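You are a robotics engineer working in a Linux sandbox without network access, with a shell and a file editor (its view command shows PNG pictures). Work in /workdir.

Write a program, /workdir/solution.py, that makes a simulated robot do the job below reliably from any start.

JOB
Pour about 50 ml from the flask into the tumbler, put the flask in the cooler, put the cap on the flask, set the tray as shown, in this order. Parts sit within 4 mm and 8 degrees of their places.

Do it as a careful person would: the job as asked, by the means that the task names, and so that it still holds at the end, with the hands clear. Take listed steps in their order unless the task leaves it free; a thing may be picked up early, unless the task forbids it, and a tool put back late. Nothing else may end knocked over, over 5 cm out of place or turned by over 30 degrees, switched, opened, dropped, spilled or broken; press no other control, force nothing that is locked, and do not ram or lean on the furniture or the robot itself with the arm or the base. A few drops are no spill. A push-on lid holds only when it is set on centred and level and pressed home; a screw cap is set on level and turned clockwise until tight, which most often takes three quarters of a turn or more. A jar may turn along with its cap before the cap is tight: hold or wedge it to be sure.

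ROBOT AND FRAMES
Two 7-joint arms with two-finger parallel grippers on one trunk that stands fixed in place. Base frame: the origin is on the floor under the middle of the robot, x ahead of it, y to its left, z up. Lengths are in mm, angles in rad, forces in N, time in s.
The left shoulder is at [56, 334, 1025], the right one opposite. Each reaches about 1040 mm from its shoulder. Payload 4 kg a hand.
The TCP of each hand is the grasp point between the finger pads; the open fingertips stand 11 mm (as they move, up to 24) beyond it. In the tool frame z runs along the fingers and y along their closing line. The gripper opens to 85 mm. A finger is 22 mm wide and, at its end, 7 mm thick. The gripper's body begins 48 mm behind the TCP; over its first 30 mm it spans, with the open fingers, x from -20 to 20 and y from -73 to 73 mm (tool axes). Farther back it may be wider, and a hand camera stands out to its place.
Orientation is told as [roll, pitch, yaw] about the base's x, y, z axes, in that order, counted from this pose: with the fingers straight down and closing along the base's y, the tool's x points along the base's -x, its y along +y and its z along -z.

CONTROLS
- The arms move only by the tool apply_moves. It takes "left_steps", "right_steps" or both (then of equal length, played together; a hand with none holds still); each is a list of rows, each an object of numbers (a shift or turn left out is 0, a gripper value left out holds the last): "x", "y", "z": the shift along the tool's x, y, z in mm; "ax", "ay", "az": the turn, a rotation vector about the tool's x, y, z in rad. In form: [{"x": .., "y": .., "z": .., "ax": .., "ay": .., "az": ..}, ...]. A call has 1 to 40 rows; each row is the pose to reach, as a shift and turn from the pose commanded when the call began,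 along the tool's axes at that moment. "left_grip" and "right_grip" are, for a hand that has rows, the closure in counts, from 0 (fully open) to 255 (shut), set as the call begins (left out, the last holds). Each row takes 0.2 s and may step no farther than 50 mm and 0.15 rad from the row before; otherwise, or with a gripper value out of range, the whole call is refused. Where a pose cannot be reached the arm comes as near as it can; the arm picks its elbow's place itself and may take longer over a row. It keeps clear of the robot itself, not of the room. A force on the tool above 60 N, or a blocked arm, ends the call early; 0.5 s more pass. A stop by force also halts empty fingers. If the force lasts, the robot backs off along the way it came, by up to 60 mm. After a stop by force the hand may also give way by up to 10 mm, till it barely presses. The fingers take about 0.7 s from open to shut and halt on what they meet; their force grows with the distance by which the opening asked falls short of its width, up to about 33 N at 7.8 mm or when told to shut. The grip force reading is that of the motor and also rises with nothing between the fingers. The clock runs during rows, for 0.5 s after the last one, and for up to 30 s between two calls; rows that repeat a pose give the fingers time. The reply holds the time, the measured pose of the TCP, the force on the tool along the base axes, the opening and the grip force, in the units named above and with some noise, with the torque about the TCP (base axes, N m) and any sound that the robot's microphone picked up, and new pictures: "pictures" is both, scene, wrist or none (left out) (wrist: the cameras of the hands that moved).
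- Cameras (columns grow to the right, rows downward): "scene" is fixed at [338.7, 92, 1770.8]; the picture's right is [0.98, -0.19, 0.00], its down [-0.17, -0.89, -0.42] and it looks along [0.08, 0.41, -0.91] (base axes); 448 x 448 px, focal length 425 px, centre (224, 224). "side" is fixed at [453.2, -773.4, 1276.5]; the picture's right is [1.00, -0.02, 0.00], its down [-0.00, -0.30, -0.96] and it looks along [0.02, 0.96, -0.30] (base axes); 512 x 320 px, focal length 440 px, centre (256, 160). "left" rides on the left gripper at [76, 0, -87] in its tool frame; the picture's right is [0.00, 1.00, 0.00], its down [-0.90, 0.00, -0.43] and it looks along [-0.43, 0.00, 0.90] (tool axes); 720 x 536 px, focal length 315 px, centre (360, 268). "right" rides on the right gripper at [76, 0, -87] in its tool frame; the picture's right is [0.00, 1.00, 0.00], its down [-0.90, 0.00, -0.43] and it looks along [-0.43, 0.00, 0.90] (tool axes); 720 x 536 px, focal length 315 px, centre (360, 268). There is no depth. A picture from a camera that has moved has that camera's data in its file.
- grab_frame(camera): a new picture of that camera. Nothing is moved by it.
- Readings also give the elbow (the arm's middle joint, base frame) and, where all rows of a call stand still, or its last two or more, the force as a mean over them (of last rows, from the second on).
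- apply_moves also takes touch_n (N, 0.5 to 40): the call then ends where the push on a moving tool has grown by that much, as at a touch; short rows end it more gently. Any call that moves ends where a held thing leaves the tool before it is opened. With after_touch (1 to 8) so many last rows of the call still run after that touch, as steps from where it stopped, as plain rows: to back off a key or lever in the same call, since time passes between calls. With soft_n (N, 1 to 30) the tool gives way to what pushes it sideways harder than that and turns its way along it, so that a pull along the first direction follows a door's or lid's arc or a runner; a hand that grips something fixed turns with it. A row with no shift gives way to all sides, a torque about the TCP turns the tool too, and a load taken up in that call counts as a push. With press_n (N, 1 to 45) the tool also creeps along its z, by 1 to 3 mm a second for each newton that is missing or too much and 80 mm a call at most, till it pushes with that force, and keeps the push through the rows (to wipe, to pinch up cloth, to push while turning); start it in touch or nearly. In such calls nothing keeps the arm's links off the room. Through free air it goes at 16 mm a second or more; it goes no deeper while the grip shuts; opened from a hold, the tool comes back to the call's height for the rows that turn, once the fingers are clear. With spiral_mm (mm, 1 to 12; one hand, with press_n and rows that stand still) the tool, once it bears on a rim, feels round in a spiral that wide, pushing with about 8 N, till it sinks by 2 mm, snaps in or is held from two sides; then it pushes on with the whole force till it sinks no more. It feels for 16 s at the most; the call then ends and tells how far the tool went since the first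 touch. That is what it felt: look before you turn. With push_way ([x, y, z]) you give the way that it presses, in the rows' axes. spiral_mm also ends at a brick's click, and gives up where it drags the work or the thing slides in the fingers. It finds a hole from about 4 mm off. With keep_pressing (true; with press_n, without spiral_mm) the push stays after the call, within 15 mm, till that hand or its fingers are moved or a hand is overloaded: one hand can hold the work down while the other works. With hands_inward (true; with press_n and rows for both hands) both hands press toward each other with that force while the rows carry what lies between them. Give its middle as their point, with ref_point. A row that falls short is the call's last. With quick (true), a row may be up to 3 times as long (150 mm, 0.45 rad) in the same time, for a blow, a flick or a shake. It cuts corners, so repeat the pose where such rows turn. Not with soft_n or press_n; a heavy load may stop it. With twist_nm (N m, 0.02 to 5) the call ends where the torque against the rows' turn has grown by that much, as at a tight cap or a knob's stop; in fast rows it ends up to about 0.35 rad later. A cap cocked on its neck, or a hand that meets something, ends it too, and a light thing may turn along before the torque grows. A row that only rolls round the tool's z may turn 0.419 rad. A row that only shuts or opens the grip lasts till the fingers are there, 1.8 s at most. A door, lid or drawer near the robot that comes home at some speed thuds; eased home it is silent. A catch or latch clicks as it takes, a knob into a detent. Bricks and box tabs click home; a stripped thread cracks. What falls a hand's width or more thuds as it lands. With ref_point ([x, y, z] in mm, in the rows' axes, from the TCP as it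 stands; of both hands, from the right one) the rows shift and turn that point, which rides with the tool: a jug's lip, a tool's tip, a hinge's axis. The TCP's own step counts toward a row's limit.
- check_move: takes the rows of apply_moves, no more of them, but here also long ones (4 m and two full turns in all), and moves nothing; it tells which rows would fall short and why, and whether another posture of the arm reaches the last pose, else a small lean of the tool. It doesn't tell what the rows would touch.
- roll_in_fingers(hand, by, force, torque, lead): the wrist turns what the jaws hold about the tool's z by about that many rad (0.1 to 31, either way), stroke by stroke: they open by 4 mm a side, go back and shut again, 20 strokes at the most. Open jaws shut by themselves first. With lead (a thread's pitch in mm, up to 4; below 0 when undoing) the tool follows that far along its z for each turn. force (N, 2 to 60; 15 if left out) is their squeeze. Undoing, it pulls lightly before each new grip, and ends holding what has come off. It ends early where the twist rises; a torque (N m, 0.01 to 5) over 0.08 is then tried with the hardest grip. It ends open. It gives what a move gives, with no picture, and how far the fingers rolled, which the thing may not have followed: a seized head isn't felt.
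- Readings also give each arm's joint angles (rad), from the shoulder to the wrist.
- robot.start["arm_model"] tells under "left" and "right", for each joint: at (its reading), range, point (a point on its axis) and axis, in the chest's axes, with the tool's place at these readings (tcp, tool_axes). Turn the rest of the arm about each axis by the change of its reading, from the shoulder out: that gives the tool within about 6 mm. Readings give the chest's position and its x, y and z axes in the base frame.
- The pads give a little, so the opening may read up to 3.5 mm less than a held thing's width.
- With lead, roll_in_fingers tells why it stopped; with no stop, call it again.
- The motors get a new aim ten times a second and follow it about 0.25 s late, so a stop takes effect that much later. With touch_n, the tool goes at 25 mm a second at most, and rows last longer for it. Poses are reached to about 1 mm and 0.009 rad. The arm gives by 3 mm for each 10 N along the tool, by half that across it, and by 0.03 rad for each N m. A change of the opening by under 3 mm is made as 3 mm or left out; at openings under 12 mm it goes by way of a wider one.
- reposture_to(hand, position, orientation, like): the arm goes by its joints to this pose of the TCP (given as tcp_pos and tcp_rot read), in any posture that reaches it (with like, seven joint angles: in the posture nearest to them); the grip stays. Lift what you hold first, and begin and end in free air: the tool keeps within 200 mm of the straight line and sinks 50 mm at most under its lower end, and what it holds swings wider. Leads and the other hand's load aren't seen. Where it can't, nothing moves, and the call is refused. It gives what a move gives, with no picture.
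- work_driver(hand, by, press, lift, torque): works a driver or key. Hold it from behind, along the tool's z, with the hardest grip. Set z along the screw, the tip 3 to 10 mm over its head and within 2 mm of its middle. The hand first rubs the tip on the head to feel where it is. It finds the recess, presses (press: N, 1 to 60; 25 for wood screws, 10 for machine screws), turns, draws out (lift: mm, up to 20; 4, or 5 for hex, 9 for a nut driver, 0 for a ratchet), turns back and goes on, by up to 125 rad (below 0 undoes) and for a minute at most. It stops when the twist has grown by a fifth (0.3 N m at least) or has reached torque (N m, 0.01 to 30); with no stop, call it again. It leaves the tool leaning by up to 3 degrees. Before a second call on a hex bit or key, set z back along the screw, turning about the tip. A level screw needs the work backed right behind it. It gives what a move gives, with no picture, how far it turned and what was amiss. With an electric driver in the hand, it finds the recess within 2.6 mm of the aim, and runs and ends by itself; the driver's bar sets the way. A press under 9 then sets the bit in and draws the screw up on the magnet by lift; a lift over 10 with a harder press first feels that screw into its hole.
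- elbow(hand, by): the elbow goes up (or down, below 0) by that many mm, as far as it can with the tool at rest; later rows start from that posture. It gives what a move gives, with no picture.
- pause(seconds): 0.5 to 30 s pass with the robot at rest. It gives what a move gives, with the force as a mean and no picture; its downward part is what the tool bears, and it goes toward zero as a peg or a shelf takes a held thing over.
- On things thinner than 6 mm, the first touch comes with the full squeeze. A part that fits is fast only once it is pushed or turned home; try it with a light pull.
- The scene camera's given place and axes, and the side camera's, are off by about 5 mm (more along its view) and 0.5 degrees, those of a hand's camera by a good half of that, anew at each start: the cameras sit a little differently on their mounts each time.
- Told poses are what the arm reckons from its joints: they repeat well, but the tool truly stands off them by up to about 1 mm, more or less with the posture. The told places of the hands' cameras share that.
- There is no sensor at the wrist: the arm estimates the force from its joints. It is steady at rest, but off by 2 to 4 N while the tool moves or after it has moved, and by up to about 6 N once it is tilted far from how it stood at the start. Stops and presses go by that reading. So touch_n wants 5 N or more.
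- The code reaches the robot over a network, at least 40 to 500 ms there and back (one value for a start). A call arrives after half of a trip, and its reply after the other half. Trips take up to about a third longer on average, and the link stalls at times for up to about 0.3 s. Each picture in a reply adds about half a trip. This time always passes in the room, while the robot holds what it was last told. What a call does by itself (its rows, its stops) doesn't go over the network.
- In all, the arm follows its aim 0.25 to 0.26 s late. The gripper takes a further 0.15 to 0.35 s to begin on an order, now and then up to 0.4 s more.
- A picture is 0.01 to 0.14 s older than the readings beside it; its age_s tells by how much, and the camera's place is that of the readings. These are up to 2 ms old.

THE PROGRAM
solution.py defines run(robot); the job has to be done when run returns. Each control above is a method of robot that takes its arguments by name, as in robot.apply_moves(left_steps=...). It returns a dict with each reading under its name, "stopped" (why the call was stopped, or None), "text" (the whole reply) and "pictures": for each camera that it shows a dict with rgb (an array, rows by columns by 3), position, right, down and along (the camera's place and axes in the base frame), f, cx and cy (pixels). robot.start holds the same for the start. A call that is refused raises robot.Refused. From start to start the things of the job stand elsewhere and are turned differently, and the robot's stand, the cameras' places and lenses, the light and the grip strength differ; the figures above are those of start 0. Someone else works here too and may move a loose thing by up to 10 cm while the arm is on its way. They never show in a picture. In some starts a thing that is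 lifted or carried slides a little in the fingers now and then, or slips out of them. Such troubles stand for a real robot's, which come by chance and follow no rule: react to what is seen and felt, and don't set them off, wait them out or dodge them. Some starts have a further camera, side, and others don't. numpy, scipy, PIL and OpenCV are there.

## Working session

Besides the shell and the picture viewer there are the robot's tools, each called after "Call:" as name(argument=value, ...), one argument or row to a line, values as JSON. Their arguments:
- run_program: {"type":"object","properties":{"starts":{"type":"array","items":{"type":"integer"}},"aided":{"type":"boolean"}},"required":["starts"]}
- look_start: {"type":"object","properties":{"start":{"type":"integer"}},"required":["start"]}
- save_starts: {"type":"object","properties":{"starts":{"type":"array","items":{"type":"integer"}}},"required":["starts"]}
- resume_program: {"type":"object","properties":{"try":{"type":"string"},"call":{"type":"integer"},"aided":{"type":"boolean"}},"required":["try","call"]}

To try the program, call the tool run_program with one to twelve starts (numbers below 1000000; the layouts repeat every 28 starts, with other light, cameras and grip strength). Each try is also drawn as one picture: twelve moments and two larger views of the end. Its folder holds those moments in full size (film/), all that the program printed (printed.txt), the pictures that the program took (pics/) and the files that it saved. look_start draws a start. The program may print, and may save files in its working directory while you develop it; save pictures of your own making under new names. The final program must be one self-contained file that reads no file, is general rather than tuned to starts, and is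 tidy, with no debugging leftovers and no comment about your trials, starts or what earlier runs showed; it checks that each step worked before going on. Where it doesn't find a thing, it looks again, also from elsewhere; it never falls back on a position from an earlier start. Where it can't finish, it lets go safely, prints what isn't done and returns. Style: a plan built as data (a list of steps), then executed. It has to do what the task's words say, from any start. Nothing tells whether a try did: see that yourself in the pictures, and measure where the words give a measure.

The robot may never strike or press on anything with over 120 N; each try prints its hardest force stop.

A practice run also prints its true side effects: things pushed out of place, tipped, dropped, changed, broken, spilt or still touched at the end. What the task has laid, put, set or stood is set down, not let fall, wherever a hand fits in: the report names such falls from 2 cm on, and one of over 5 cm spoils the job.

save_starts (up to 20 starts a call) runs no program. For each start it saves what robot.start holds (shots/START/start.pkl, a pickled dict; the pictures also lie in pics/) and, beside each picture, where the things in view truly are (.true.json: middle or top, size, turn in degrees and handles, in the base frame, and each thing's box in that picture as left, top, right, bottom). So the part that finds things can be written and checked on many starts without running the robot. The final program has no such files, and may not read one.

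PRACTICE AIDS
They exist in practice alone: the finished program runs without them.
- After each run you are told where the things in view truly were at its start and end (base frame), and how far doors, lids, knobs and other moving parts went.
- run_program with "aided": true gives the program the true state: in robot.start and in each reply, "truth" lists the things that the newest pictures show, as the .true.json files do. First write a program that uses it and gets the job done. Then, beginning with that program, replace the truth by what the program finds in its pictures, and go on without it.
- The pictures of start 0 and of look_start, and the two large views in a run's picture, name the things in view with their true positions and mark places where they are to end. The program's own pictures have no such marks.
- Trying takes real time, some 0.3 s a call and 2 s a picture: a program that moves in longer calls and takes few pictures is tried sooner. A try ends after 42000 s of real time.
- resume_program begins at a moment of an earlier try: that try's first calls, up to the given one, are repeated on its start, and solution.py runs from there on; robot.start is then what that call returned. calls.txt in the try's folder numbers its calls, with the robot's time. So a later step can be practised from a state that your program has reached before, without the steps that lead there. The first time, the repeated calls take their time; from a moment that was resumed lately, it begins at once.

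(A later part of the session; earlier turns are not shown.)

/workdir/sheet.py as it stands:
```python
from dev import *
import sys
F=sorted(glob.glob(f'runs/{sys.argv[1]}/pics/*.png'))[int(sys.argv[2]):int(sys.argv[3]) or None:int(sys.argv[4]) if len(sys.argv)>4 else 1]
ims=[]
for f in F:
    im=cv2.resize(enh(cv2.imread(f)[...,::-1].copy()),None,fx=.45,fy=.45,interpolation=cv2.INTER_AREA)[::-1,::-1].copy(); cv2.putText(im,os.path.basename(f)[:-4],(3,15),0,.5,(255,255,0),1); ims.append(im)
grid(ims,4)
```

View /workdir/tmp/v.png

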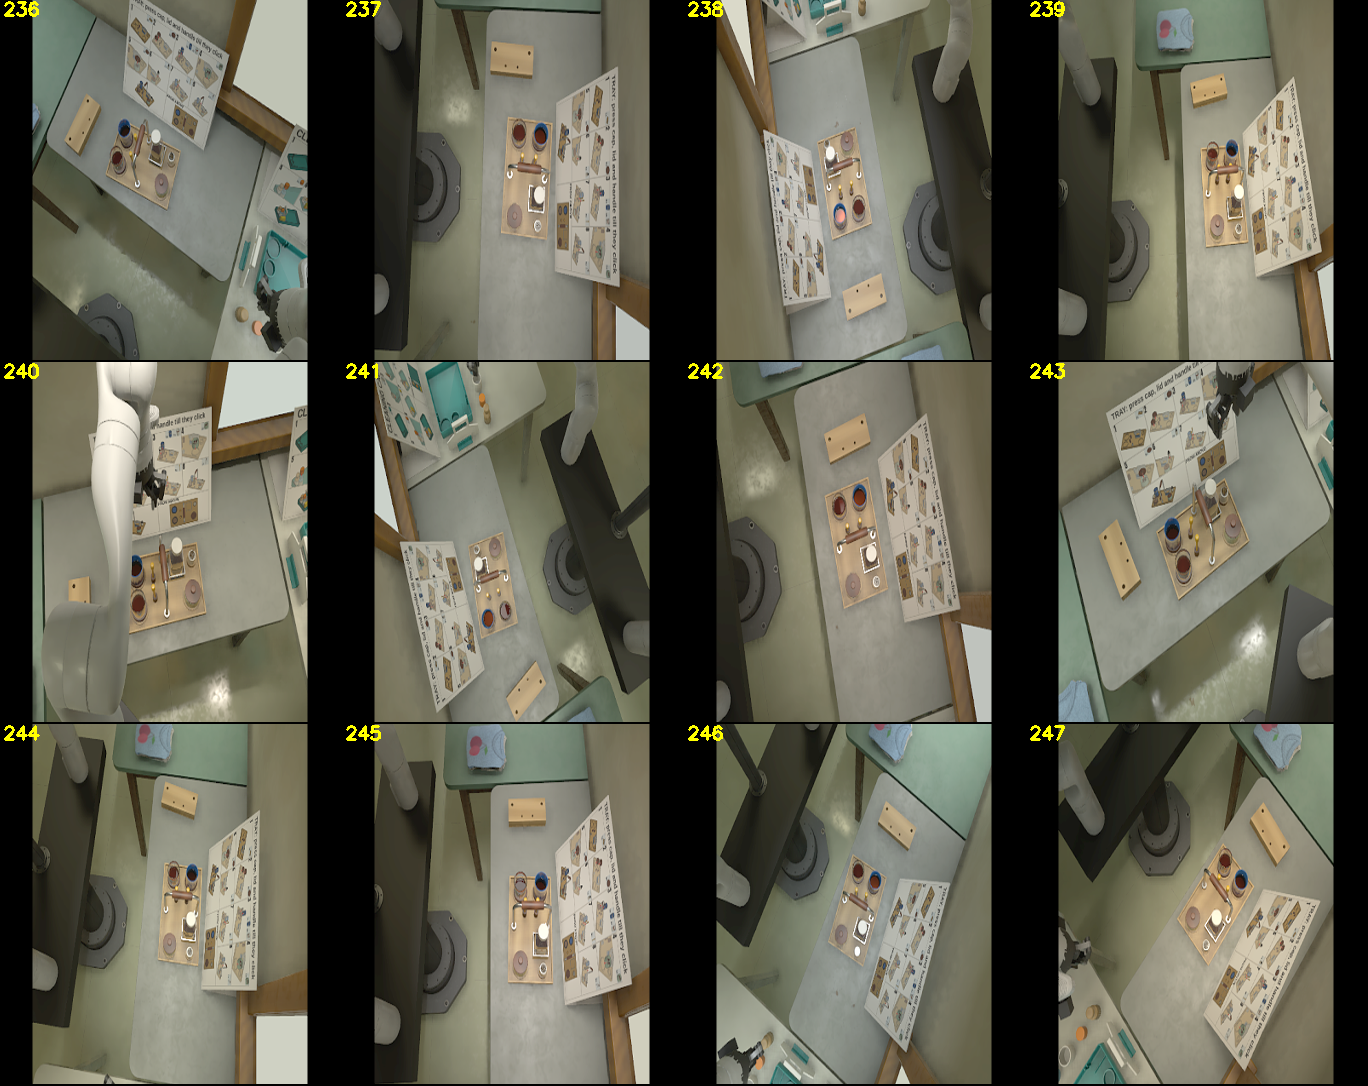

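```bash
cd /workdir && cat src/*.py > solution.py && cp solution.py final_030.py && awk 'length>120' solution.py | wc -l && python -c "import solution; print(len(solution.PLAN))"
```

```text
0
14
```

Call:
run_program(
  starts=[248,249,250,251,252,253,254,255,256,257,258,259],
)

```text
start 248: the program ran to its end; ended at 949 s after 502 calls; force stops 0; side effects: none; picture: runs/030_start248/film.png
truly, at the start (base frame, mm): flask middle [143.0, -615.0, 809.0], turned -40.0 degrees; tumbler middle [398.0, -805.0, 774.0], turned 139.0 degrees; cooler top [479.0, -528.0, 748.0], turned 54.0 degrees; bamboo drinks tray middle [478.0, -463.0, 760.0], turned -126.0 degrees; wooden saucer middle [591.0, -224.0, 748.0], turned -41.0 degrees; wooden saucer middle [655.0, -336.0, 748.0], turned -158.0 degrees; blue tea cup middle [793.0, -435.0, 774.0], turned -166.0 degrees; drink stirrer middle [686.0, -207.0, 799.0], turned -123.0 degrees; drink stirrer middle [726.0, -233.0, 799.0], turned -123.0 degrees; smoked plum pot middle [323.0, -629.0, 758.0], turned -102.0 degrees; toothpick pot middle [127.0, -712.0, 769.0], turned -163.0 degrees; wooden pot lid middle [277.0, -739.0, 755.0], turned -62.0 degrees; carrying handle middle [728.0, -187.0, 833.0], turned -123.0 degrees; leaflet middle [614.0, -657.0, 873.0], turned -136.0 degrees; folded blue t-shirt middle [757.0, 71.0, 770.0], turned -134.0 degrees; drilled block middle [718.0, -202.0, 756.0], turned -33.0 degrees
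truly, at the end (base frame, mm): flask middle [481.0, -527.0, 817.0], turned -36.0 degrees; tumbler middle [502.0, -360.0, 794.0], turned 44.0 degrees; cooler top [479.0, -528.0, 748.0], turned 54.0 degrees; bamboo drinks tray middle [478.0, -463.0, 760.0], turned -126.0 degrees; wooden saucer middle [503.0, -360.0, 756.0], turned -16.0 degrees; wooden saucer middle [569.0, -408.0, 756.0], turned -148.0 degrees; blue tea cup middle [569.0, -407.0, 794.0], turned 128.0 degrees; drink stirrer middle [520.0, -447.0, 802.0], turned -144.0 degrees; drink stirrer middle [480.0, -419.0, 802.0], turned -142.0 degrees; smoked plum pot middle [387.0, -519.0, 766.0], turned -33.0 degrees; toothpick pot middle [448.0, -583.0, 777.0], turned -4.0 degrees; wooden pot lid middle [387.0, -519.0, 794.0], turned -44.0 degrees; carrying handle middle [478.0, -463.0, 836.0], turned -126.0 degrees; cap middle [481.0, -527.0, 881.0], turned -18.0 degrees; leaflet middle [603.0, -652.0, 881.0], turned -142.0 degrees
finding the things: the hand did not arrive (out of reach); trying again
The tumbler holds about 47 ml.
far stirrer: the stirrer is not in the fingers; trying again

start 249: the program ran to its end; ended at 698 s after 385 calls; force stops 0; side effects: none; picture: runs/030_start249/film.png
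truly, at the start (base frame, mm): flask middle [523.0, -396.0, 809.0], turned -103.0 degrees; tumbler middle [568.0, -304.0, 774.0], turned -179.0 degrees; cooler top [647.0, -140.0, 748.0], turned 87.0 degrees; bamboo drinks tray middle [610.0, -86.0, 760.0], turned -93.0 degrees; wooden saucer middle [531.0, 140.0, 748.0], turned 14.0 degrees; wooden saucer middle [636.0, 119.0, 748.0], turned -103.0 degrees; blue tea cup middle [806.0, 175.0, 774.0], turned 115.0 degrees; drink stirrer middle [565.0, 210.0, 799.0], turned -87.0 degrees; drink stirrer middle [613.0, 213.0, 799.0], turned -87.0 degrees; smoked plum pot middle [650.0, -476.0, 758.0], turned 121.0 degrees; toothpick pot middle [752.0, -438.0, 769.0], turned -167.0 degrees; wooden pot lid middle [655.0, -311.0, 755.0], turned 180.0 degrees; carrying handle middle [586.0, 251.0, 833.0], turned -87.0 degrees; drilled block middle [587.0, 233.0, 756.0], turned 3.0 degrees
truly, at the end (base frame, mm): flask middle [649.0, -141.0, 817.0], turned 177.0 degrees; tumbler middle [574.0, 14.0, 794.0], turned -152.0 degrees; cooler top [647.0, -140.0, 748.0], turned 87.0 degrees; bamboo drinks tray middle [610.0, -86.0, 760.0], turned -93.0 degrees; wooden saucer middle [574.0, 13.0, 756.0], turned 10.0 degrees; wooden saucer middle [656.0, 9.0, 756.0], turned -136.0 degrees; blue tea cup middle [656.0, 9.0, 794.0], turned 97.0 degrees; drink stirrer middle [585.0, -49.0, 802.0], turned -33.0 degrees; drink stirrer middle [635.0, -51.0, 802.0], turned 177.0 degrees; smoked plum pot middle [564.0, -184.0, 766.0], turned -167.0 degrees; toothpick pot middle [652.0, -204.0, 777.0], turned -36.0 degrees; wooden pot lid middle [564.0, -184.0, 793.0], turned 176.0 degrees; carrying handle middle [610.0, -86.0, 836.0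], turned -93.0 degrees; handle divider middle [560.0, -595.0, 809.0], turned -90.0 degrees; folded blue t-shirt middle [435.0, 486.0, 770.0], turned -89.0 degrees; scrubbing brush middle [415.0, -620.0, 779.0], turned -90.0 degrees
The tumbler holds about 48 ml.

start 250: the program ran to its end; ended at 687 s after 364 calls; force stops 0; side effects: none; picture: runs/030_start250/film.png
truly, at the start (base frame, mm): flask middle [504.0, -339.0, 809.0], turned -100.0 degrees; tumbler middle [515.0, -247.0, 774.0], turned -86.0 degrees; cooler top [661.0, -103.0, 748.0], turned 84.0 degrees; bamboo drinks tray middle [627.0, -47.0, 760.0], turned -96.0 degrees; wooden saucer middle [624.0, 169.0, 748.0], turned -58.0 degrees; wooden saucer middle [789.0, 253.0, 748.0], turned 52.0 degrees; blue tea cup middle [646.0, 371.0, 774.0], turned 123.0 degrees; drink stirrer middle [541.0, 256.0, 799.0], turned -90.0 degrees; drink stirrer middle [589.0, 255.0, 799.0], turned -90.0 degrees; smoked plum pot middle [673.0, -276.0, 758.0], turned -112.0 degrees; toothpick pot middle [833.0, -323.0, 769.0], turned -142.0 degrees; wooden pot lid middle [590.0, -412.0, 755.0], turned -4.0 degrees; carrying handle middle [565.0, 296.0, 833.0], turned -90.0 degrees; drilled block middle [565.0, 278.0, 756.0], turned 0.0 degrees
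truly, at the end (base frame, mm): flask middle [662.0, -103.0, 817.0], turned 174.0 degrees; tumbler middle [597.0, 54.0, 794.0], turned -91.0 degrees; cooler top [661.0, -103.0, 748.0], turned 84.0 degrees; bamboo drinks tray middle [627.0, -47.0, 760.0], turned -96.0 degrees; wooden saucer middle [679.0, 46.0, 756.0], turned -94.0 degrees; wooden saucer middle [598.0, 54.0, 756.0], turned 1.0 degrees; blue tea cup middle [678.0, 46.0, 794.0], turned 73.0 degrees; drink stirrer middle [608.0, -8.0, 802.0], turned -36.0 degrees; drink stirrer middle [658.0, -12.0, 802.0], turned 176.0 degrees; smoked plum pot middle [577.0, -142.0, 766.0], turned -58.0 degrees; toothpick pot middle [663.0, -166.0, 777.0], turned -72.0 degrees; wooden pot lid middle [577.0, -142.0, 793.0], turned 6.0 degrees; carrying handle middle [627.0, -47.0, 836.0], turned -96.0 degrees; handle divider middle [560.0, -545.0, 809.0], turned -90.0 degrees; scrubbing brush middle [415.0, -570.0, 779.0], turned -90.0 degrees; folded blue t-shirt middle [435.0, 536.0, 770.0], turned -89.0 degrees
The tumbler holds about 51 ml.

start 251: the program ran to its end; ended at 629 s after 365 calls; force stops 0; side effects: none; picture: runs/030_start251/film.png
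truly, at the start (base frame, mm): flask middle [517.0, -430.0, 809.0], turned 163.0 degrees; tumbler middle [487.0, -321.0, 774.0], turned 9.0 degrees; cooler top [660.0, -147.0, 748.0], turned 90.0 degrees; bamboo drinks tray middle [620.0, -95.0, 760.0], turned -90.0 degrees; wooden saucer middle [554.0, 150.0, 748.0], turned -15.0 degrees; wooden saucer middle [677.0, 138.0, 748.0], turned -168.0 degrees; blue tea cup middle [812.0, 197.0, 774.0], turned -142.0 degrees; drink stirrer middle [588.0, 237.0, 799.0], turned -85.0 degrees; drink stirrer middle [636.0, 241.0, 799.0], turned -85.0 degrees; smoked plum pot middle [580.0, -328.0, 758.0], turned -67.0 degrees; toothpick pot middle [792.0, -363.0, 769.0], turned 73.0 degrees; wooden pot lid middle [652.0, -486.0, 755.0], turned -22.0 degrees; carrying handle middle [609.0, 279.0, 833.0], turned -85.0 degrees; handle divider middle [560.0, -595.0, 809.0], turned -90.0 degrees; scrubbing brush middle [415.0, -620.0, 779.0], turned -90.0 degrees; slotted stand middle [560.0, -595.0, 752.0], turned -90.0 degrees
truly, at the end (base frame, mm): flask middle [660.0, -147.0, 817.0], turned 91.0 degrees; tumbler middle [578.0, 3.0, 794.0], turned 38.0 degrees; cooler top [660.0, -147.0, 748.0], turned 90.0 degrees; bamboo drinks tray middle [620.0, -95.0, 760.0], turned -90.0 degrees; wooden saucer middle [579.0, 3.0, 756.0], turned -44.0 degrees; wooden saucer middle [661.0, 4.0, 756.0], turned 162.0 degrees; blue tea cup middle [661.0, 4.0, 794.0], turned -157.0 degrees; drink stirrer middle [647.0, -58.0, 802.0], turned -179.0 degrees; drink stirrer middle [596.0, -57.0, 802.0], turned -55.0 degrees; smoked plum pot middle [581.0, -195.0, 766.0], turned -7.0 degrees; toothpick pot middle [668.0, -209.0, 777.0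], turned 133.0 degrees; wooden pot lid middle [581.0, -195.0, 793.0], turned -7.0 degrees; carrying handle middle [620.0, -95.0, 836.0], turned -90.0 degrees; handle divider middle [560.0, -595.0, 809.0], turned -90.0 degrees; folded blue t-shirt middle [435.0, 486.0, 770.0], turned -89.0 degrees; scrubbing brush middle [415.0, -620.0, 779.0], turned -90.0 degrees
The tumbler holds about 51 ml.

start 252: the program ran to its end; ended at 588 s after 335 calls; force stops 0; side effects: none; picture: runs/030_start252/film.png
truly, at the start (base frame, mm): flask middle [547.0, 230.0, 809.0], turned 73.0 degrees; tumbler middle [662.0, 232.0, 774.0], turned -140.0 degrees; cooler top [548.0, 475.0, 748.0], turned 133.0 degrees; bamboo drinks tray middle [483.0, 486.0, 760.0], turned -47.0 degrees; wooden saucer middle [249.0, 579.0, 748.0], turned 128.0 degrees; wooden saucer middle [309.0, 650.0, 748.0], turned 89.0 degrees; blue tea cup middle [444.0, 840.0, 774.0], turned 106.0 degrees; drink stirrer middle [214.0, 678.0, 799.0], turned -45.0 degrees; drink stirrer middle [248.0, 711.0, 799.0], turned -45.0 degrees; smoked plum pot middle [615.0, 304.0, 758.0], turned 141.0 degrees; toothpick pot middle [739.0, 219.0, 769.0], turned 117.0 degrees; wooden pot lid middle [814.0, 419.0, 755.0], turned -99.0 degrees; carrying handle middle [203.0, 723.0, 833.0], turned -45.0 degrees; leaflet middle [628.0, 635.0, 873.0], turned -45.0 degrees; cap middle [477.0, 299.0, 748.0], turned -175.0 degrees; drilled block middle [216.0, 710.0, 756.0], turned 45.0 degrees
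truly, at the end (base frame, mm): flask middle [550.0, 477.0, 817.0], turned 132.0 degrees; tumbler middle [387.0, 530.0, 794.0], turned -98.0 degrees; cooler top [548.0, 476.0, 748.0], turned 133.0 degrees; bamboo drinks tray middle [484.0, 487.0, 760.0], turned -47.0 degrees; wooden saucer middle [387.0, 531.0, 756.0], turned 79.0 degrees; wooden saucer middle [447.0, 587.0, 756.0], turned 12.0 degrees; blue tea cup middle [446.0, 586.0, 794.0], turned 14.0 degrees; drink stirrer middle [441.0, 498.0, 802.0], turned 28.0 degrees; drink stirrer middle [478.0, 531.0, 802.0], turned 28.0 degrees; smoked plum pot middle [523.0, 385.0, 766.0], turned 78.0 degrees; toothpick pot middle [597.0, 435.0, 777.0], turned -126.0 degrees; wooden pot lid middle [523.0, 385.0, 793.0], turned -86.0 degrees; carrying handle middle [484.0, 487.0, 836.0], turned -47.0 degrees; cap middle [550.0, 477.0, 881.0], turned -173.0 degrees; leaflet middle [628.0, 635.0, 873.0], turned -45.0 degrees
The tumbler holds about 48 ml.

start 253: the program ran to its end; ended at 713 s after 343 calls; force stops 0; side effects: none; picture: runs/030_start253/film.png
truly, at the start (base frame, mm): flask middle [387.0, -817.0, 809.0], turned 178.0 degrees; tumbler middle [247.0, -573.0, 774.0], turned -6.0 degrees; cooler top [447.0, -539.0, 748.0], turned 43.0 degrees; bamboo drinks tray middle [458.0, -474.0, 760.0], turned -137.0 degrees; wooden saucer middle [731.0, -149.0, 748.0], turned 45.0 degrees; wooden saucer middle [649.0, -374.0, 748.0], turned 130.0 degrees; blue tea cup middle [827.0, -399.0, 774.0], turned -101.0 degrees; drink stirrer middle [640.0, -223.0, 799.0], turned -133.0 degrees; drink stirrer middle [675.0, -255.0, 799.0], turned -133.0 degrees; smoked plum pot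 middle [346.0, -649.0, 758.0], turned -71.0 degrees; toothpick pot middle [237.0, -737.0, 769.0], turned 54.0 degrees; wooden pot lid middle [293.0, -841.0, 755.0], turned 55.0 degrees; carrying handle middle [684.0, -210.0, 833.0], turned -133.0 degrees; drilled block middle [672.0, -223.0, 756.0], turned -43.0 degrees; leaflet middle [629.0, -624.0, 873.0], turned -137.0 degrees; folded blue t-shirt middle [757.0, 71.0, 770.0], turned -134.0 degrees
truly, at the end (base frame, mm): flask middle [447.0, -540.0, 817.0], turned -46.0 degrees; tumbler middle [502.0, -377.0, 794.0], turned 36.0 degrees; cooler top [448.0, -539.0, 748.0], turned 43.0 degrees; bamboo drinks tray middle [458.0, -474.0, 760.0], turned -137.0 degrees; wooden saucer middle [503.0, -377.0, 756.0], turned 28.0 degrees; wooden saucer middle [558.0, -437.0, 756.0], turned 128.0 degrees; blue tea cup middle [558.0, -438.0, 794.0], turned -88.0 degrees; drink stirrer middle [469.0, -431.0, 802.0], turned 119.0 degrees; drink stirrer middle [502.0, -466.0, 802.0], turned -152.0 degrees; smoked plum pot middle [358.0, -514.0, 766.0], turned 18.0 degrees; toothpick pot middle [406.0, -588.0, 777.0], turned 112.0 degrees; wooden pot lid middle [358.0, -514.0, 794.0], turned 82.0 degrees; carrying handle middle [458.0, -474.0, 836.0], turned -137.0 degrees; cap middle [447.0, -540.0, 881.0], turned 108.0 degrees; leaflet middle [629.0, -624.0, 873.0], turned -137.0 degrees
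The tumbler holds about 49 ml.

start 254: the program ran to its end; ended at 634 s after 359 calls; force stops 0; side effects: none; picture: runs/030_start254/film.png
truly, at the start (base frame, mm): flask middle [644.0, 246.0, 809.0], turned 130.0 degrees; tumbler middle [757.0, 267.0, 774.0], turned -36.0 degrees; cooler top [486.0, 465.0, 748.0], turned 131.0 degrees; bamboo drinks tray middle [421.0, 479.0, 760.0], turned -49.0 degrees; wooden saucer middle [209.0, 592.0, 748.0], turned 175.0 degrees; wooden saucer middle [291.0, 653.0, 748.0], turned -75.0 degrees; blue tea cup middle [359.0, 712.0, 774.0], turned -43.0 degrees; drink stirrer middle [247.0, 795.0, 799.0], turned -61.0 degrees; drink stirrer middle [289.0, 818.0, 799.0], turned -61.0 degrees; smoked plum pot middle [557.0, 329.0, 758.0], turned -55.0 degrees; toothpick pot middle [626.0, 406.0, 769.0], turned -54.0 degrees; wooden pot lid middle [726.0, 406.0, 755.0], turned 19.0 degrees; carrying handle middle [248.0, 841.0, 833.0], turned -61.0 degrees; leaflet middle [601.0, 668.0, 873.0], turned -45.0 degrees; cap middle [547.0, 225.0, 748.0], turned 18.0 degrees; scrubbing brush middle [661.0, -4.0, 779.0], turned -45.0 degrees
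truly, at the end (base frame, mm): flask middle [487.0, 464.0, 817.0], turned 131.0 degrees; tumbler middle [325.0, 525.0, 794.0], turned -41.0 degrees; cooler top [486.0, 465.0, 748.0], turned 131.0 degrees; bamboo drinks tray middle [422.0, 479.0, 760.0], turned -49.0 degrees; wooden saucer middle [327.0, 526.0, 756.0], turned 110.0 degrees; wooden saucer middle [388.0, 580.0, 756.0], turned -49.0 degrees; blue tea cup middle [388.0, 579.0, 794.0], turned -48.0 degrees; drink stirrer middle [415.0, 522.0, 802.0], turned -94.0 degrees; drink stirrer middle [379.0, 491.0, 802.0], turned -64.0 degrees; smoked plum pot middle [457.0, 377.0, 766.0], turned -27.0 degrees; toothpick pot middle [533.0, 422.0, 777.0], turned 77.0 degrees; wooden pot lid middle [457.0, 377.0, 794.0], turned 72.0 degrees; carrying handle middle [422.0, 479.0, 836.0], turned -50.0 degrees; cap middle [487.0, 464.0, 881.0], turned 44.0 degrees; leaflet middle [601.0, 668.0, 873.0], turned -45.0 degrees
The tumbler holds about 49 ml.

start 255: the program ran to its end; ended at 696 s after 363 calls; force stops 0; side effects: none; picture: runs/030_start255/film.png
truly, at the start (base frame, mm): flask middle [617.0, -476.0, 809.0], turned -7.0 degrees; tumbler middle [582.0, -298.0, 774.0], turned -170.0 degrees; cooler top [694.0, -131.0, 748.0], turned 99.0 degrees; bamboo drinks tray middle [647.0, -86.0, 760.0], turned -81.0 degrees; wooden saucer middle [588.0, 129.0, 748.0], turned -98.0 degrees; wooden saucer middle [674.0, 129.0, 748.0], turned 91.0 degrees; blue tea cup middle [876.0, 193.0, 774.0], turned 66.0 degrees; drink stirrer middle [642.0, 208.0, 799.0], turned -88.0 degrees; drink stirrer middle [690.0, 210.0, 799.0], turned -88.0 degrees; smoked plum pot middle [642.0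, -385.0, 758.0], turned 129.0 degrees; toothpick pot middle [699.0, -286.0, 769.0], turned 66.0 degrees; wooden pot lid middle [821.0, -423.0, 755.0], turned 101.0 degrees; carrying handle middle [665.0, 249.0, 833.0], turned -88.0 degrees; folded blue t-shirt middle [485.0, 486.0, 770.0], turned -89.0 degrees; folded white t-shirt middle [491.0, 492.0, 750.0], turned -91.0 degrees
truly, at the end (base frame, mm): flask middle [693.0, -132.0, 817.0], turned 9.0 degrees; tumbler middle [591.0, 3.0, 794.0], turned -131.0 degrees; cooler top [695.0, -131.0, 748.0], turned 99.0 degrees; bamboo drinks tray middle [647.0, -86.0, 760.0], turned -81.0 degrees; wooden saucer middle [593.0, 4.0, 756.0], turned -118.0 degrees; wooden saucer middle [673.0, 17.0, 756.0], turned 25.0 degrees; blue tea cup middle [672.0, 17.0, 794.0], turned 105.0 degrees; drink stirrer middle [665.0, -46.0, 802.0], turned 173.0 degrees; drink stirrer middle [617.0, -50.0, 802.0], turned 174.0 degrees; smoked plum pot middle [623.0, -191.0, 766.0], turned -162.0 degrees; toothpick pot middle [712.0, -192.0, 777.0], turned 150.0 degrees; wooden pot lid middle [623.0, -191.0, 793.0], turned 156.0 degrees; carrying handle middle [647.0, -86.0, 836.0], turned -81.0 degrees; scrubbing brush middle [465.0, -620.0, 779.0], turned -90.0 degrees; folded blue t-shirt middle [485.0, 486.0, 770.0], turned -89.0 degrees; handle divider middle [610.0, -595.0, 809.0], turned -90.0 degrees
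The tumbler holds about 48 ml.

start 256: the program ran to its end; ended at 652 s after 378 calls; force stops 0; side effects: none; picture: runs/030_start256/film.png
truly, at the start (base frame, mm): flask middle [574.0, -392.0, 809.0], turned 175.0 degrees; tumbler middle [562.0, -265.0, 774.0], turned 22.0 degrees; cooler top [713.0, -99.0, 748.0], turned 100.0 degrees; bamboo drinks tray middle [665.0, -54.0, 760.0], turned -80.0 degrees; wooden saucer middle [588.0, 168.0, 748.0], turned 85.0 degrees; wooden saucer middle [731.0, 156.0, 748.0], turned -106.0 degrees; blue tea cup middle [823.0, 258.0, 774.0], turned 129.0 degrees; drink stirrer middle [603.0, 262.0, 799.0], turned -81.0 degrees; drink stirrer middle [650.0, 269.0, 799.0], turned -81.0 degrees; smoked plum pot middle [684.0, -323.0, 758.0], turned -123.0 degrees; toothpick pot middle [705.0, -437.0, 769.0], turned 134.0 degrees; wooden pot lid middle [856.0, -370.0, 755.0], turned 69.0 degrees; carrying handle middle [620.0, 305.0, 833.0], turned -81.0 degrees; cap middle [555.0, -460.0, 748.0], turned -166.0 degrees; handle divider middle [610.0, -545.0, 809.0], turned -90.0 degrees; scrubbing brush middle [465.0, -570.0, 779.0], turned -90.0 degrees
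truly, at the end (base frame, mm): flask middle [712.0, -98.0, 817.0], turned -170.0 degrees; tumbler middle [606.0, 34.0, 794.0], turned 62.0 degrees; cooler top [713.0, -99.0, 748.0], turned 100.0 degrees; bamboo drinks tray middle [665.0, -54.0, 760.0], turned -80.0 degrees; wooden saucer middle [606.0, 35.0, 756.0], turned 68.0 degrees; wooden saucer middle [688.0, 49.0, 756.0], turned -96.0 degrees; blue tea cup middle [686.0, 49.0, 794.0], turned 124.0 degrees; drink stirrer middle [682.0, -14.0, 802.0], turned 175.0 degrees; drink stirrer middle [634.0, -22.0, 802.0], turned -35.0 degrees; smoked plum pot middle [642.0, -160.0, 766.0], turned -47.0 degrees; toothpick pot middle [732.0, -160.0, 777.0], turned -155.0 degrees; wooden pot lid middle [643.0, -160.0, 794.0], turned 50.0 degrees; carrying handle middle [665.0, -54.0, 836.0], turned -80.0 degrees; scrubbing brush middle [465.0, -570.0, 779.0], turned -90.0 degrees; folded blue t-shirt middle [485.0, 536.0, 770.0], turned -89.0 degrees; handle divider middle [610.0, -545.0, 809.0], turned -90.0 degrees
The tumbler holds about 47 ml.

start 257: the program ran to its end; ended at 591 s after 358 calls; force stops 0; side effects: none; picture: runs/030_start257/film.png
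truly, at the start (base frame, mm): flask middle [456.0, -455.0, 809.0], turned 178.0 degrees; tumbler middle [506.0, -358.0, 774.0], turned 174.0 degrees; cooler top [610.0, -147.0, 748.0], turned 90.0 degrees; bamboo drinks tray middle [570.0, -95.0, 760.0], turned -90.0 degrees; wooden saucer middle [415.0, 32.0, 748.0], turned -75.0 degrees; wooden saucer middle [534.0, 112.0, 748.0], turned 112.0 degrees; blue tea cup middle [623.0, 111.0, 774.0], turned 163.0 degrees; drink stirrer middle [558.0, 234.0, 799.0], turned -85.0 degrees; drink stirrer middle [606.0, 238.0, 799.0], turned -85.0 degrees; smoked plum pot middle [591.0, -366.0, 758.0], turned 175.0 degrees; toothpick pot middle [445.0, -62.0, 769.0], turned -11.0 degrees; wooden pot lid middle [595.0, -469.0, 755.0], turned 29.0 degrees; carrying handle middle [579.0, 276.0, 833.0], turned -85.0 degrees; cap middle [432.0, -238.0, 748.0], turned 160.0 degrees; handle divider middle [510.0, -595.0, 809.0], turned -90.0 degrees; slotted stand middle [510.0, -595.0, 752.0], turned -90.0 degrees
truly, at the end (base frame, mm): flask middle [612.0, -145.0, 817.0], turned -90.0 degrees; tumbler middle [528.0, 4.0, 794.0], turned -156.0 degrees; cooler top [610.0, -147.0, 748.0], turned 90.0 degrees; bamboo drinks tray middle [570.0, -95.0, 760.0], turned -90.0 degrees; wooden saucer middle [611.0, 3.0, 756.0], turned -75.0 degrees; wooden saucer middle [529.0, 3.0, 756.0], turned 112.0 degrees; blue tea cup middle [611.0, 3.0, 794.0], turned 148.0 degrees; drink stirrer middle [593.0, -57.0, 802.0], turned -30.0 degrees; drink stirrer middle [546.0, -58.0, 802.0], turned -45.0 degrees; smoked plum pot middle [530.0, -195.0, 766.0], turned -126.0 degrees; toothpick pot middle [618.0, -209.0, 777.0], turned 20.0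 degrees; wooden pot lid middle [530.0, -195.0, 793.0], turned 45.0 degrees; carrying handle middle [570.0, -95.0, 836.0], turned -90.0 degrees; handle divider middle [510.0, -595.0, 809.0], turned -90.0 degrees; folded blue t-shirt middle [385.0, 486.0, 770.0], turned -89.0 degrees; scrubbing brush middle [365.0, -620.0, 779.0], turned -90.0 degrees
The tumbler holds about 47 ml.

start 258: the program ran to its end; ended at 623 s after 363 calls; force stops 0; side effects: none; picture: runs/030_start258/film.png
truly, at the start (base frame, mm): flask middle [556.0, -338.0, 809.0], turned -29.0 degrees; tumbler middle [627.0, -246.0, 774.0], turned -86.0 degrees; cooler top [710.0, -97.0, 748.0], turned 90.0 degrees; bamboo drinks tray middle [670.0, -45.0, 760.0], turned -90.0 degrees; wooden saucer middle [784.0, 341.0, 748.0], turned 72.0 degrees; wooden saucer middle [622.0, 163.0, 748.0], turned 46.0 degrees; blue tea cup middle [877.0, 244.0, 774.0], turned 139.0 degrees; drink stirrer middle [609.0, 261.0, 799.0], turned -89.0 degrees; drink stirrer middle [657.0, 262.0, 799.0], turned -89.0 degrees; smoked plum pot middle [713.0, -255.0, 758.0], turned 93.0 degrees; toothpick pot middle [626.0, -388.0, 769.0], turned -37.0 degrees; wooden pot lid middle [820.0, -383.0, 755.0], turned 74.0 degrees; carrying handle middle [632.0, 302.0, 833.0], turned -89.0 degrees; drilled block middle [632.0, 284.0, 756.0], turned 1.0 degrees; cap middle [564.0, -433.0, 748.0], turned 85.0 degrees
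truly, at the end (base frame, mm): flask middle [710.0, -96.0, 817.0], turned 0.0 degrees; tumbler middle [629.0, 53.0, 794.0], turned -71.0 degrees; cooler top [710.0, -97.0, 748.0], turned 90.0 degrees; bamboo drinks tray middle [670.0, -45.0, 760.0], turned -90.0 degrees; wooden saucer middle [630.0, 53.0, 756.0], turned 27.0 degrees; wooden saucer middle [712.0, 53.0, 756.0], turned 16.0 degrees; blue tea cup middle [712.0, 53.0, 794.0], turned 109.0 degrees; drink stirrer middle [644.0, -6.0, 802.0], turned -180.0 degrees; drink stirrer middle [694.0, -8.0, 802.0], turned 180.0 degrees; smoked plum pot middle [631.0, -145.0, 766.0], turned 153.0 degrees; toothpick pot middle [718.0, -160.0, 777.0], turned 24.0 degrees; wooden pot lid middle [631.0, -145.0, 793.0], turned 75.0 degrees; carrying handle middle [670.0, -45.0, 836.0], turned -90.0 degrees; scrubbing brush middle [465.0, -570.0, 779.0], turned -90.0 degrees; folded blue t-shirt middle [485.0, 536.0, 770.0], turned -89.0 degrees; handle divider middle [610.0, -545.0, 809.0], turned -90.0 degrees
The tumbler holds about 50 ml.

start 259: the program ran to its end; ended at 813 s after 380 calls; force stops 0; side effects: none; picture: runs/030_start259/film.png
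truly, at the start (base frame, mm): flask middle [723.0, -352.0, 809.0], turned 142.0 degrees; tumbler middle [602.0, -445.0, 774.0], turned -164.0 degrees; cooler top [701.0, -87.0, 748.0], turned 90.0 degrees; bamboo drinks tray middle [661.0, -35.0, 760.0], turned -90.0 degrees; wooden saucer middle [559.0, 175.0, 748.0], turned -96.0 degrees; wooden saucer middle [672.0, 179.0, 748.0], turned -95.0 degrees; blue tea cup middle [803.0, 257.0, 774.0], turned -143.0 degrees; drink stirrer middle [621.0, 299.0, 799.0], turned -95.0 degrees; drink stirrer middle [669.0, 294.0, 799.0], turned -95.0 degrees; smoked plum pot middle [721.0, -443.0, 758.0], turned -80.0 degrees; toothpick pot middle [643.0, -346.0, 769.0], turned -101.0 degrees; wooden pot lid middle [685.0, -236.0, 755.0], turned -131.0 degrees; carrying handle middle [649.0, 336.0, 833.0], turned -95.0 degrees; folded blue t-shirt middle [485.0, 536.0, 770.0], turned -89.0 degrees; folded white t-shirt middle [491.0, 542.0, 750.0], turned -91.0 degrees; pink t-shirt middle [495.0, 807.0, 770.0], its own corners (two of the hem, then the upper outer ends) [[441.0, 791.0, 741.0], [453.0, 853.0, 741.0], [477.0, 903.0, 741.0], [539.0, 790.0, 741.0]], the middle of its top edge [483.0, 858.0, 773.0], 21% lying open
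truly, at the end (base frame, mm): flask middle [700.0, -87.0, 817.0], turned 180.0 degrees; tumbler middle [619.0, 63.0, 794.0], turned -119.0 degrees; cooler top [702.0, -87.0, 748.0], turned 90.0 degrees; bamboo drinks tray middle [662.0, -35.0, 760.0], turned -90.0 degrees; wooden saucer middle [620.0, 63.0, 756.0], turned -126.0 degrees; wooden saucer middle [703.0, 62.0, 756.0], turned -125.0 degrees; blue tea cup middle [703.0, 63.0, 794.0], turned -174.0 degrees; drink stirrer middle [638.0, 0.0, 802.0], turned 180.0 degrees; drink stirrer middle [687.0, 2.0, 802.0], turned 180.0 degrees; smoked plum pot middle [622.0, -136.0, 766.0], turned -4.0 degrees; toothpick pot middle [710.0, -150.0, 777.0], turned 35.0 degrees; wooden pot lid middle [622.0, -135.0, 794.0], turned -145.0 degrees; carrying handle middle [662.0, -35.0, 836.0], turned -90.0 degrees; scrubbing brush middle [465.0, -570.0, 779.0], turned -90.0 degrees; folded blue t-shirt middle [485.0, 536.0, 770.0], turned -89.0 degrees; handle divider middle [610.0, -545.0, 809.0], turned -90.0 degrees
The tumbler holds about 48 ml.
```

```bash
cd /workdir && cmp solution.py final_030.py && cat runs/030_start248/printed.txt && sed -n 1,70p runs/030_start248/calls.txt | tr '\n' ';' && ls runs/030_start248/pics/*.png | head -30 | xargs -n1 basename | tr '\n' ' ' && python sheet.py 030_start248 0 20
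```

```text
finding the things: the hand did not arrive (out of reach); trying again
The tumbler holds about 47 ml.
far stirrer: the stirrer is not in the fingers; trying again
1 4.3 s reposture_to;2 8.7 s reposture_to;3 13.0 s reposture_to;4 17.3 s reposture_to;5 17.4 s grab_frame;6 23.7 s apply_moves;7 23.8 s grab_frame;8 26.4 s apply_moves;9 32.2 s apply_moves;10 32.2 s grab_frame;11 35.9 s apply_moves;12 43.1 s apply_moves;13 43.2 s grab_frame;14 48.6 s apply_moves;15 53.1 s apply_moves;16 53.2 s grab_frame;17 55.8 s apply_moves;18 61.6 s apply_moves;19 61.6 s grab_frame;20 65.3 s apply_moves;21 67.5 s check_move;22 70.5 s apply_moves;23 70.6 s grab_frame;24 70.8 s check_move;25 75.1 s apply_moves;26 75.2 s grab_frame;27 75.4 s check_move;28 77.5 s apply_moves;29 77.6 s grab_frame;30 77.8 s check_move;31 81.2 s apply_moves;32 81.3 s grab_frame;33 81.5 s check_move;34 84.1 s apply_moves;35 84.2 s grab_frame;36 84.3 s check_move;37 88.5 s apply_moves;38 88.6 s grab_frame;39 88.8 s check_move;40 91.0 s apply_moves;41 94.1 s reposture_to;42 97.4 s reposture_to;43 98.2 s reposture_to;44 99.7 s reposture_to;45 99.8 s grab_frame;46 106.7 s apply_moves;47 106.8 s grab_frame;48 109.4 s apply_moves;49 115.2 s apply_moves;50 115.2 s grab_frame;51 118.9 s apply_moves;52 126.3 s apply_moves;53 126.4 s grab_frame;54 131.8 s apply_moves;55 136.1 s apply_moves;56 136.1 s grab_frame;57 138.8 s apply_moves;58 144.4 s apply_moves;59 144.5 s grab_frame;60 148.1 s apply_moves;61 155.4 s apply_moves;62 155.4 s grab_frame;63 160.9 s apply_moves;64 162.8 s check_move;65 166.0 s apply_moves;66 166.0 s grab_frame;67 166.2 s check_move;68 170.6 s apply_moves;69 170.7 s grab_frame;70 170.8 s check_move;000_left.png 000_right.png 000_scene.png 000_side.png 007_scene.png 010_left.png 014_left.png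 018_left.png 022_right.png 027_right.png 032_right.png 036_right.png 039_right.png 043_right.png 046_right.png 050_right.png 059_scene.png 062_left.png 066_left.png 070_left.png 074_right.png 078_right.png 082_right.png 087_right.png 090_right.png 093_right.png 097_right.png 100_right.png 103_right.png 107_right.png 
```

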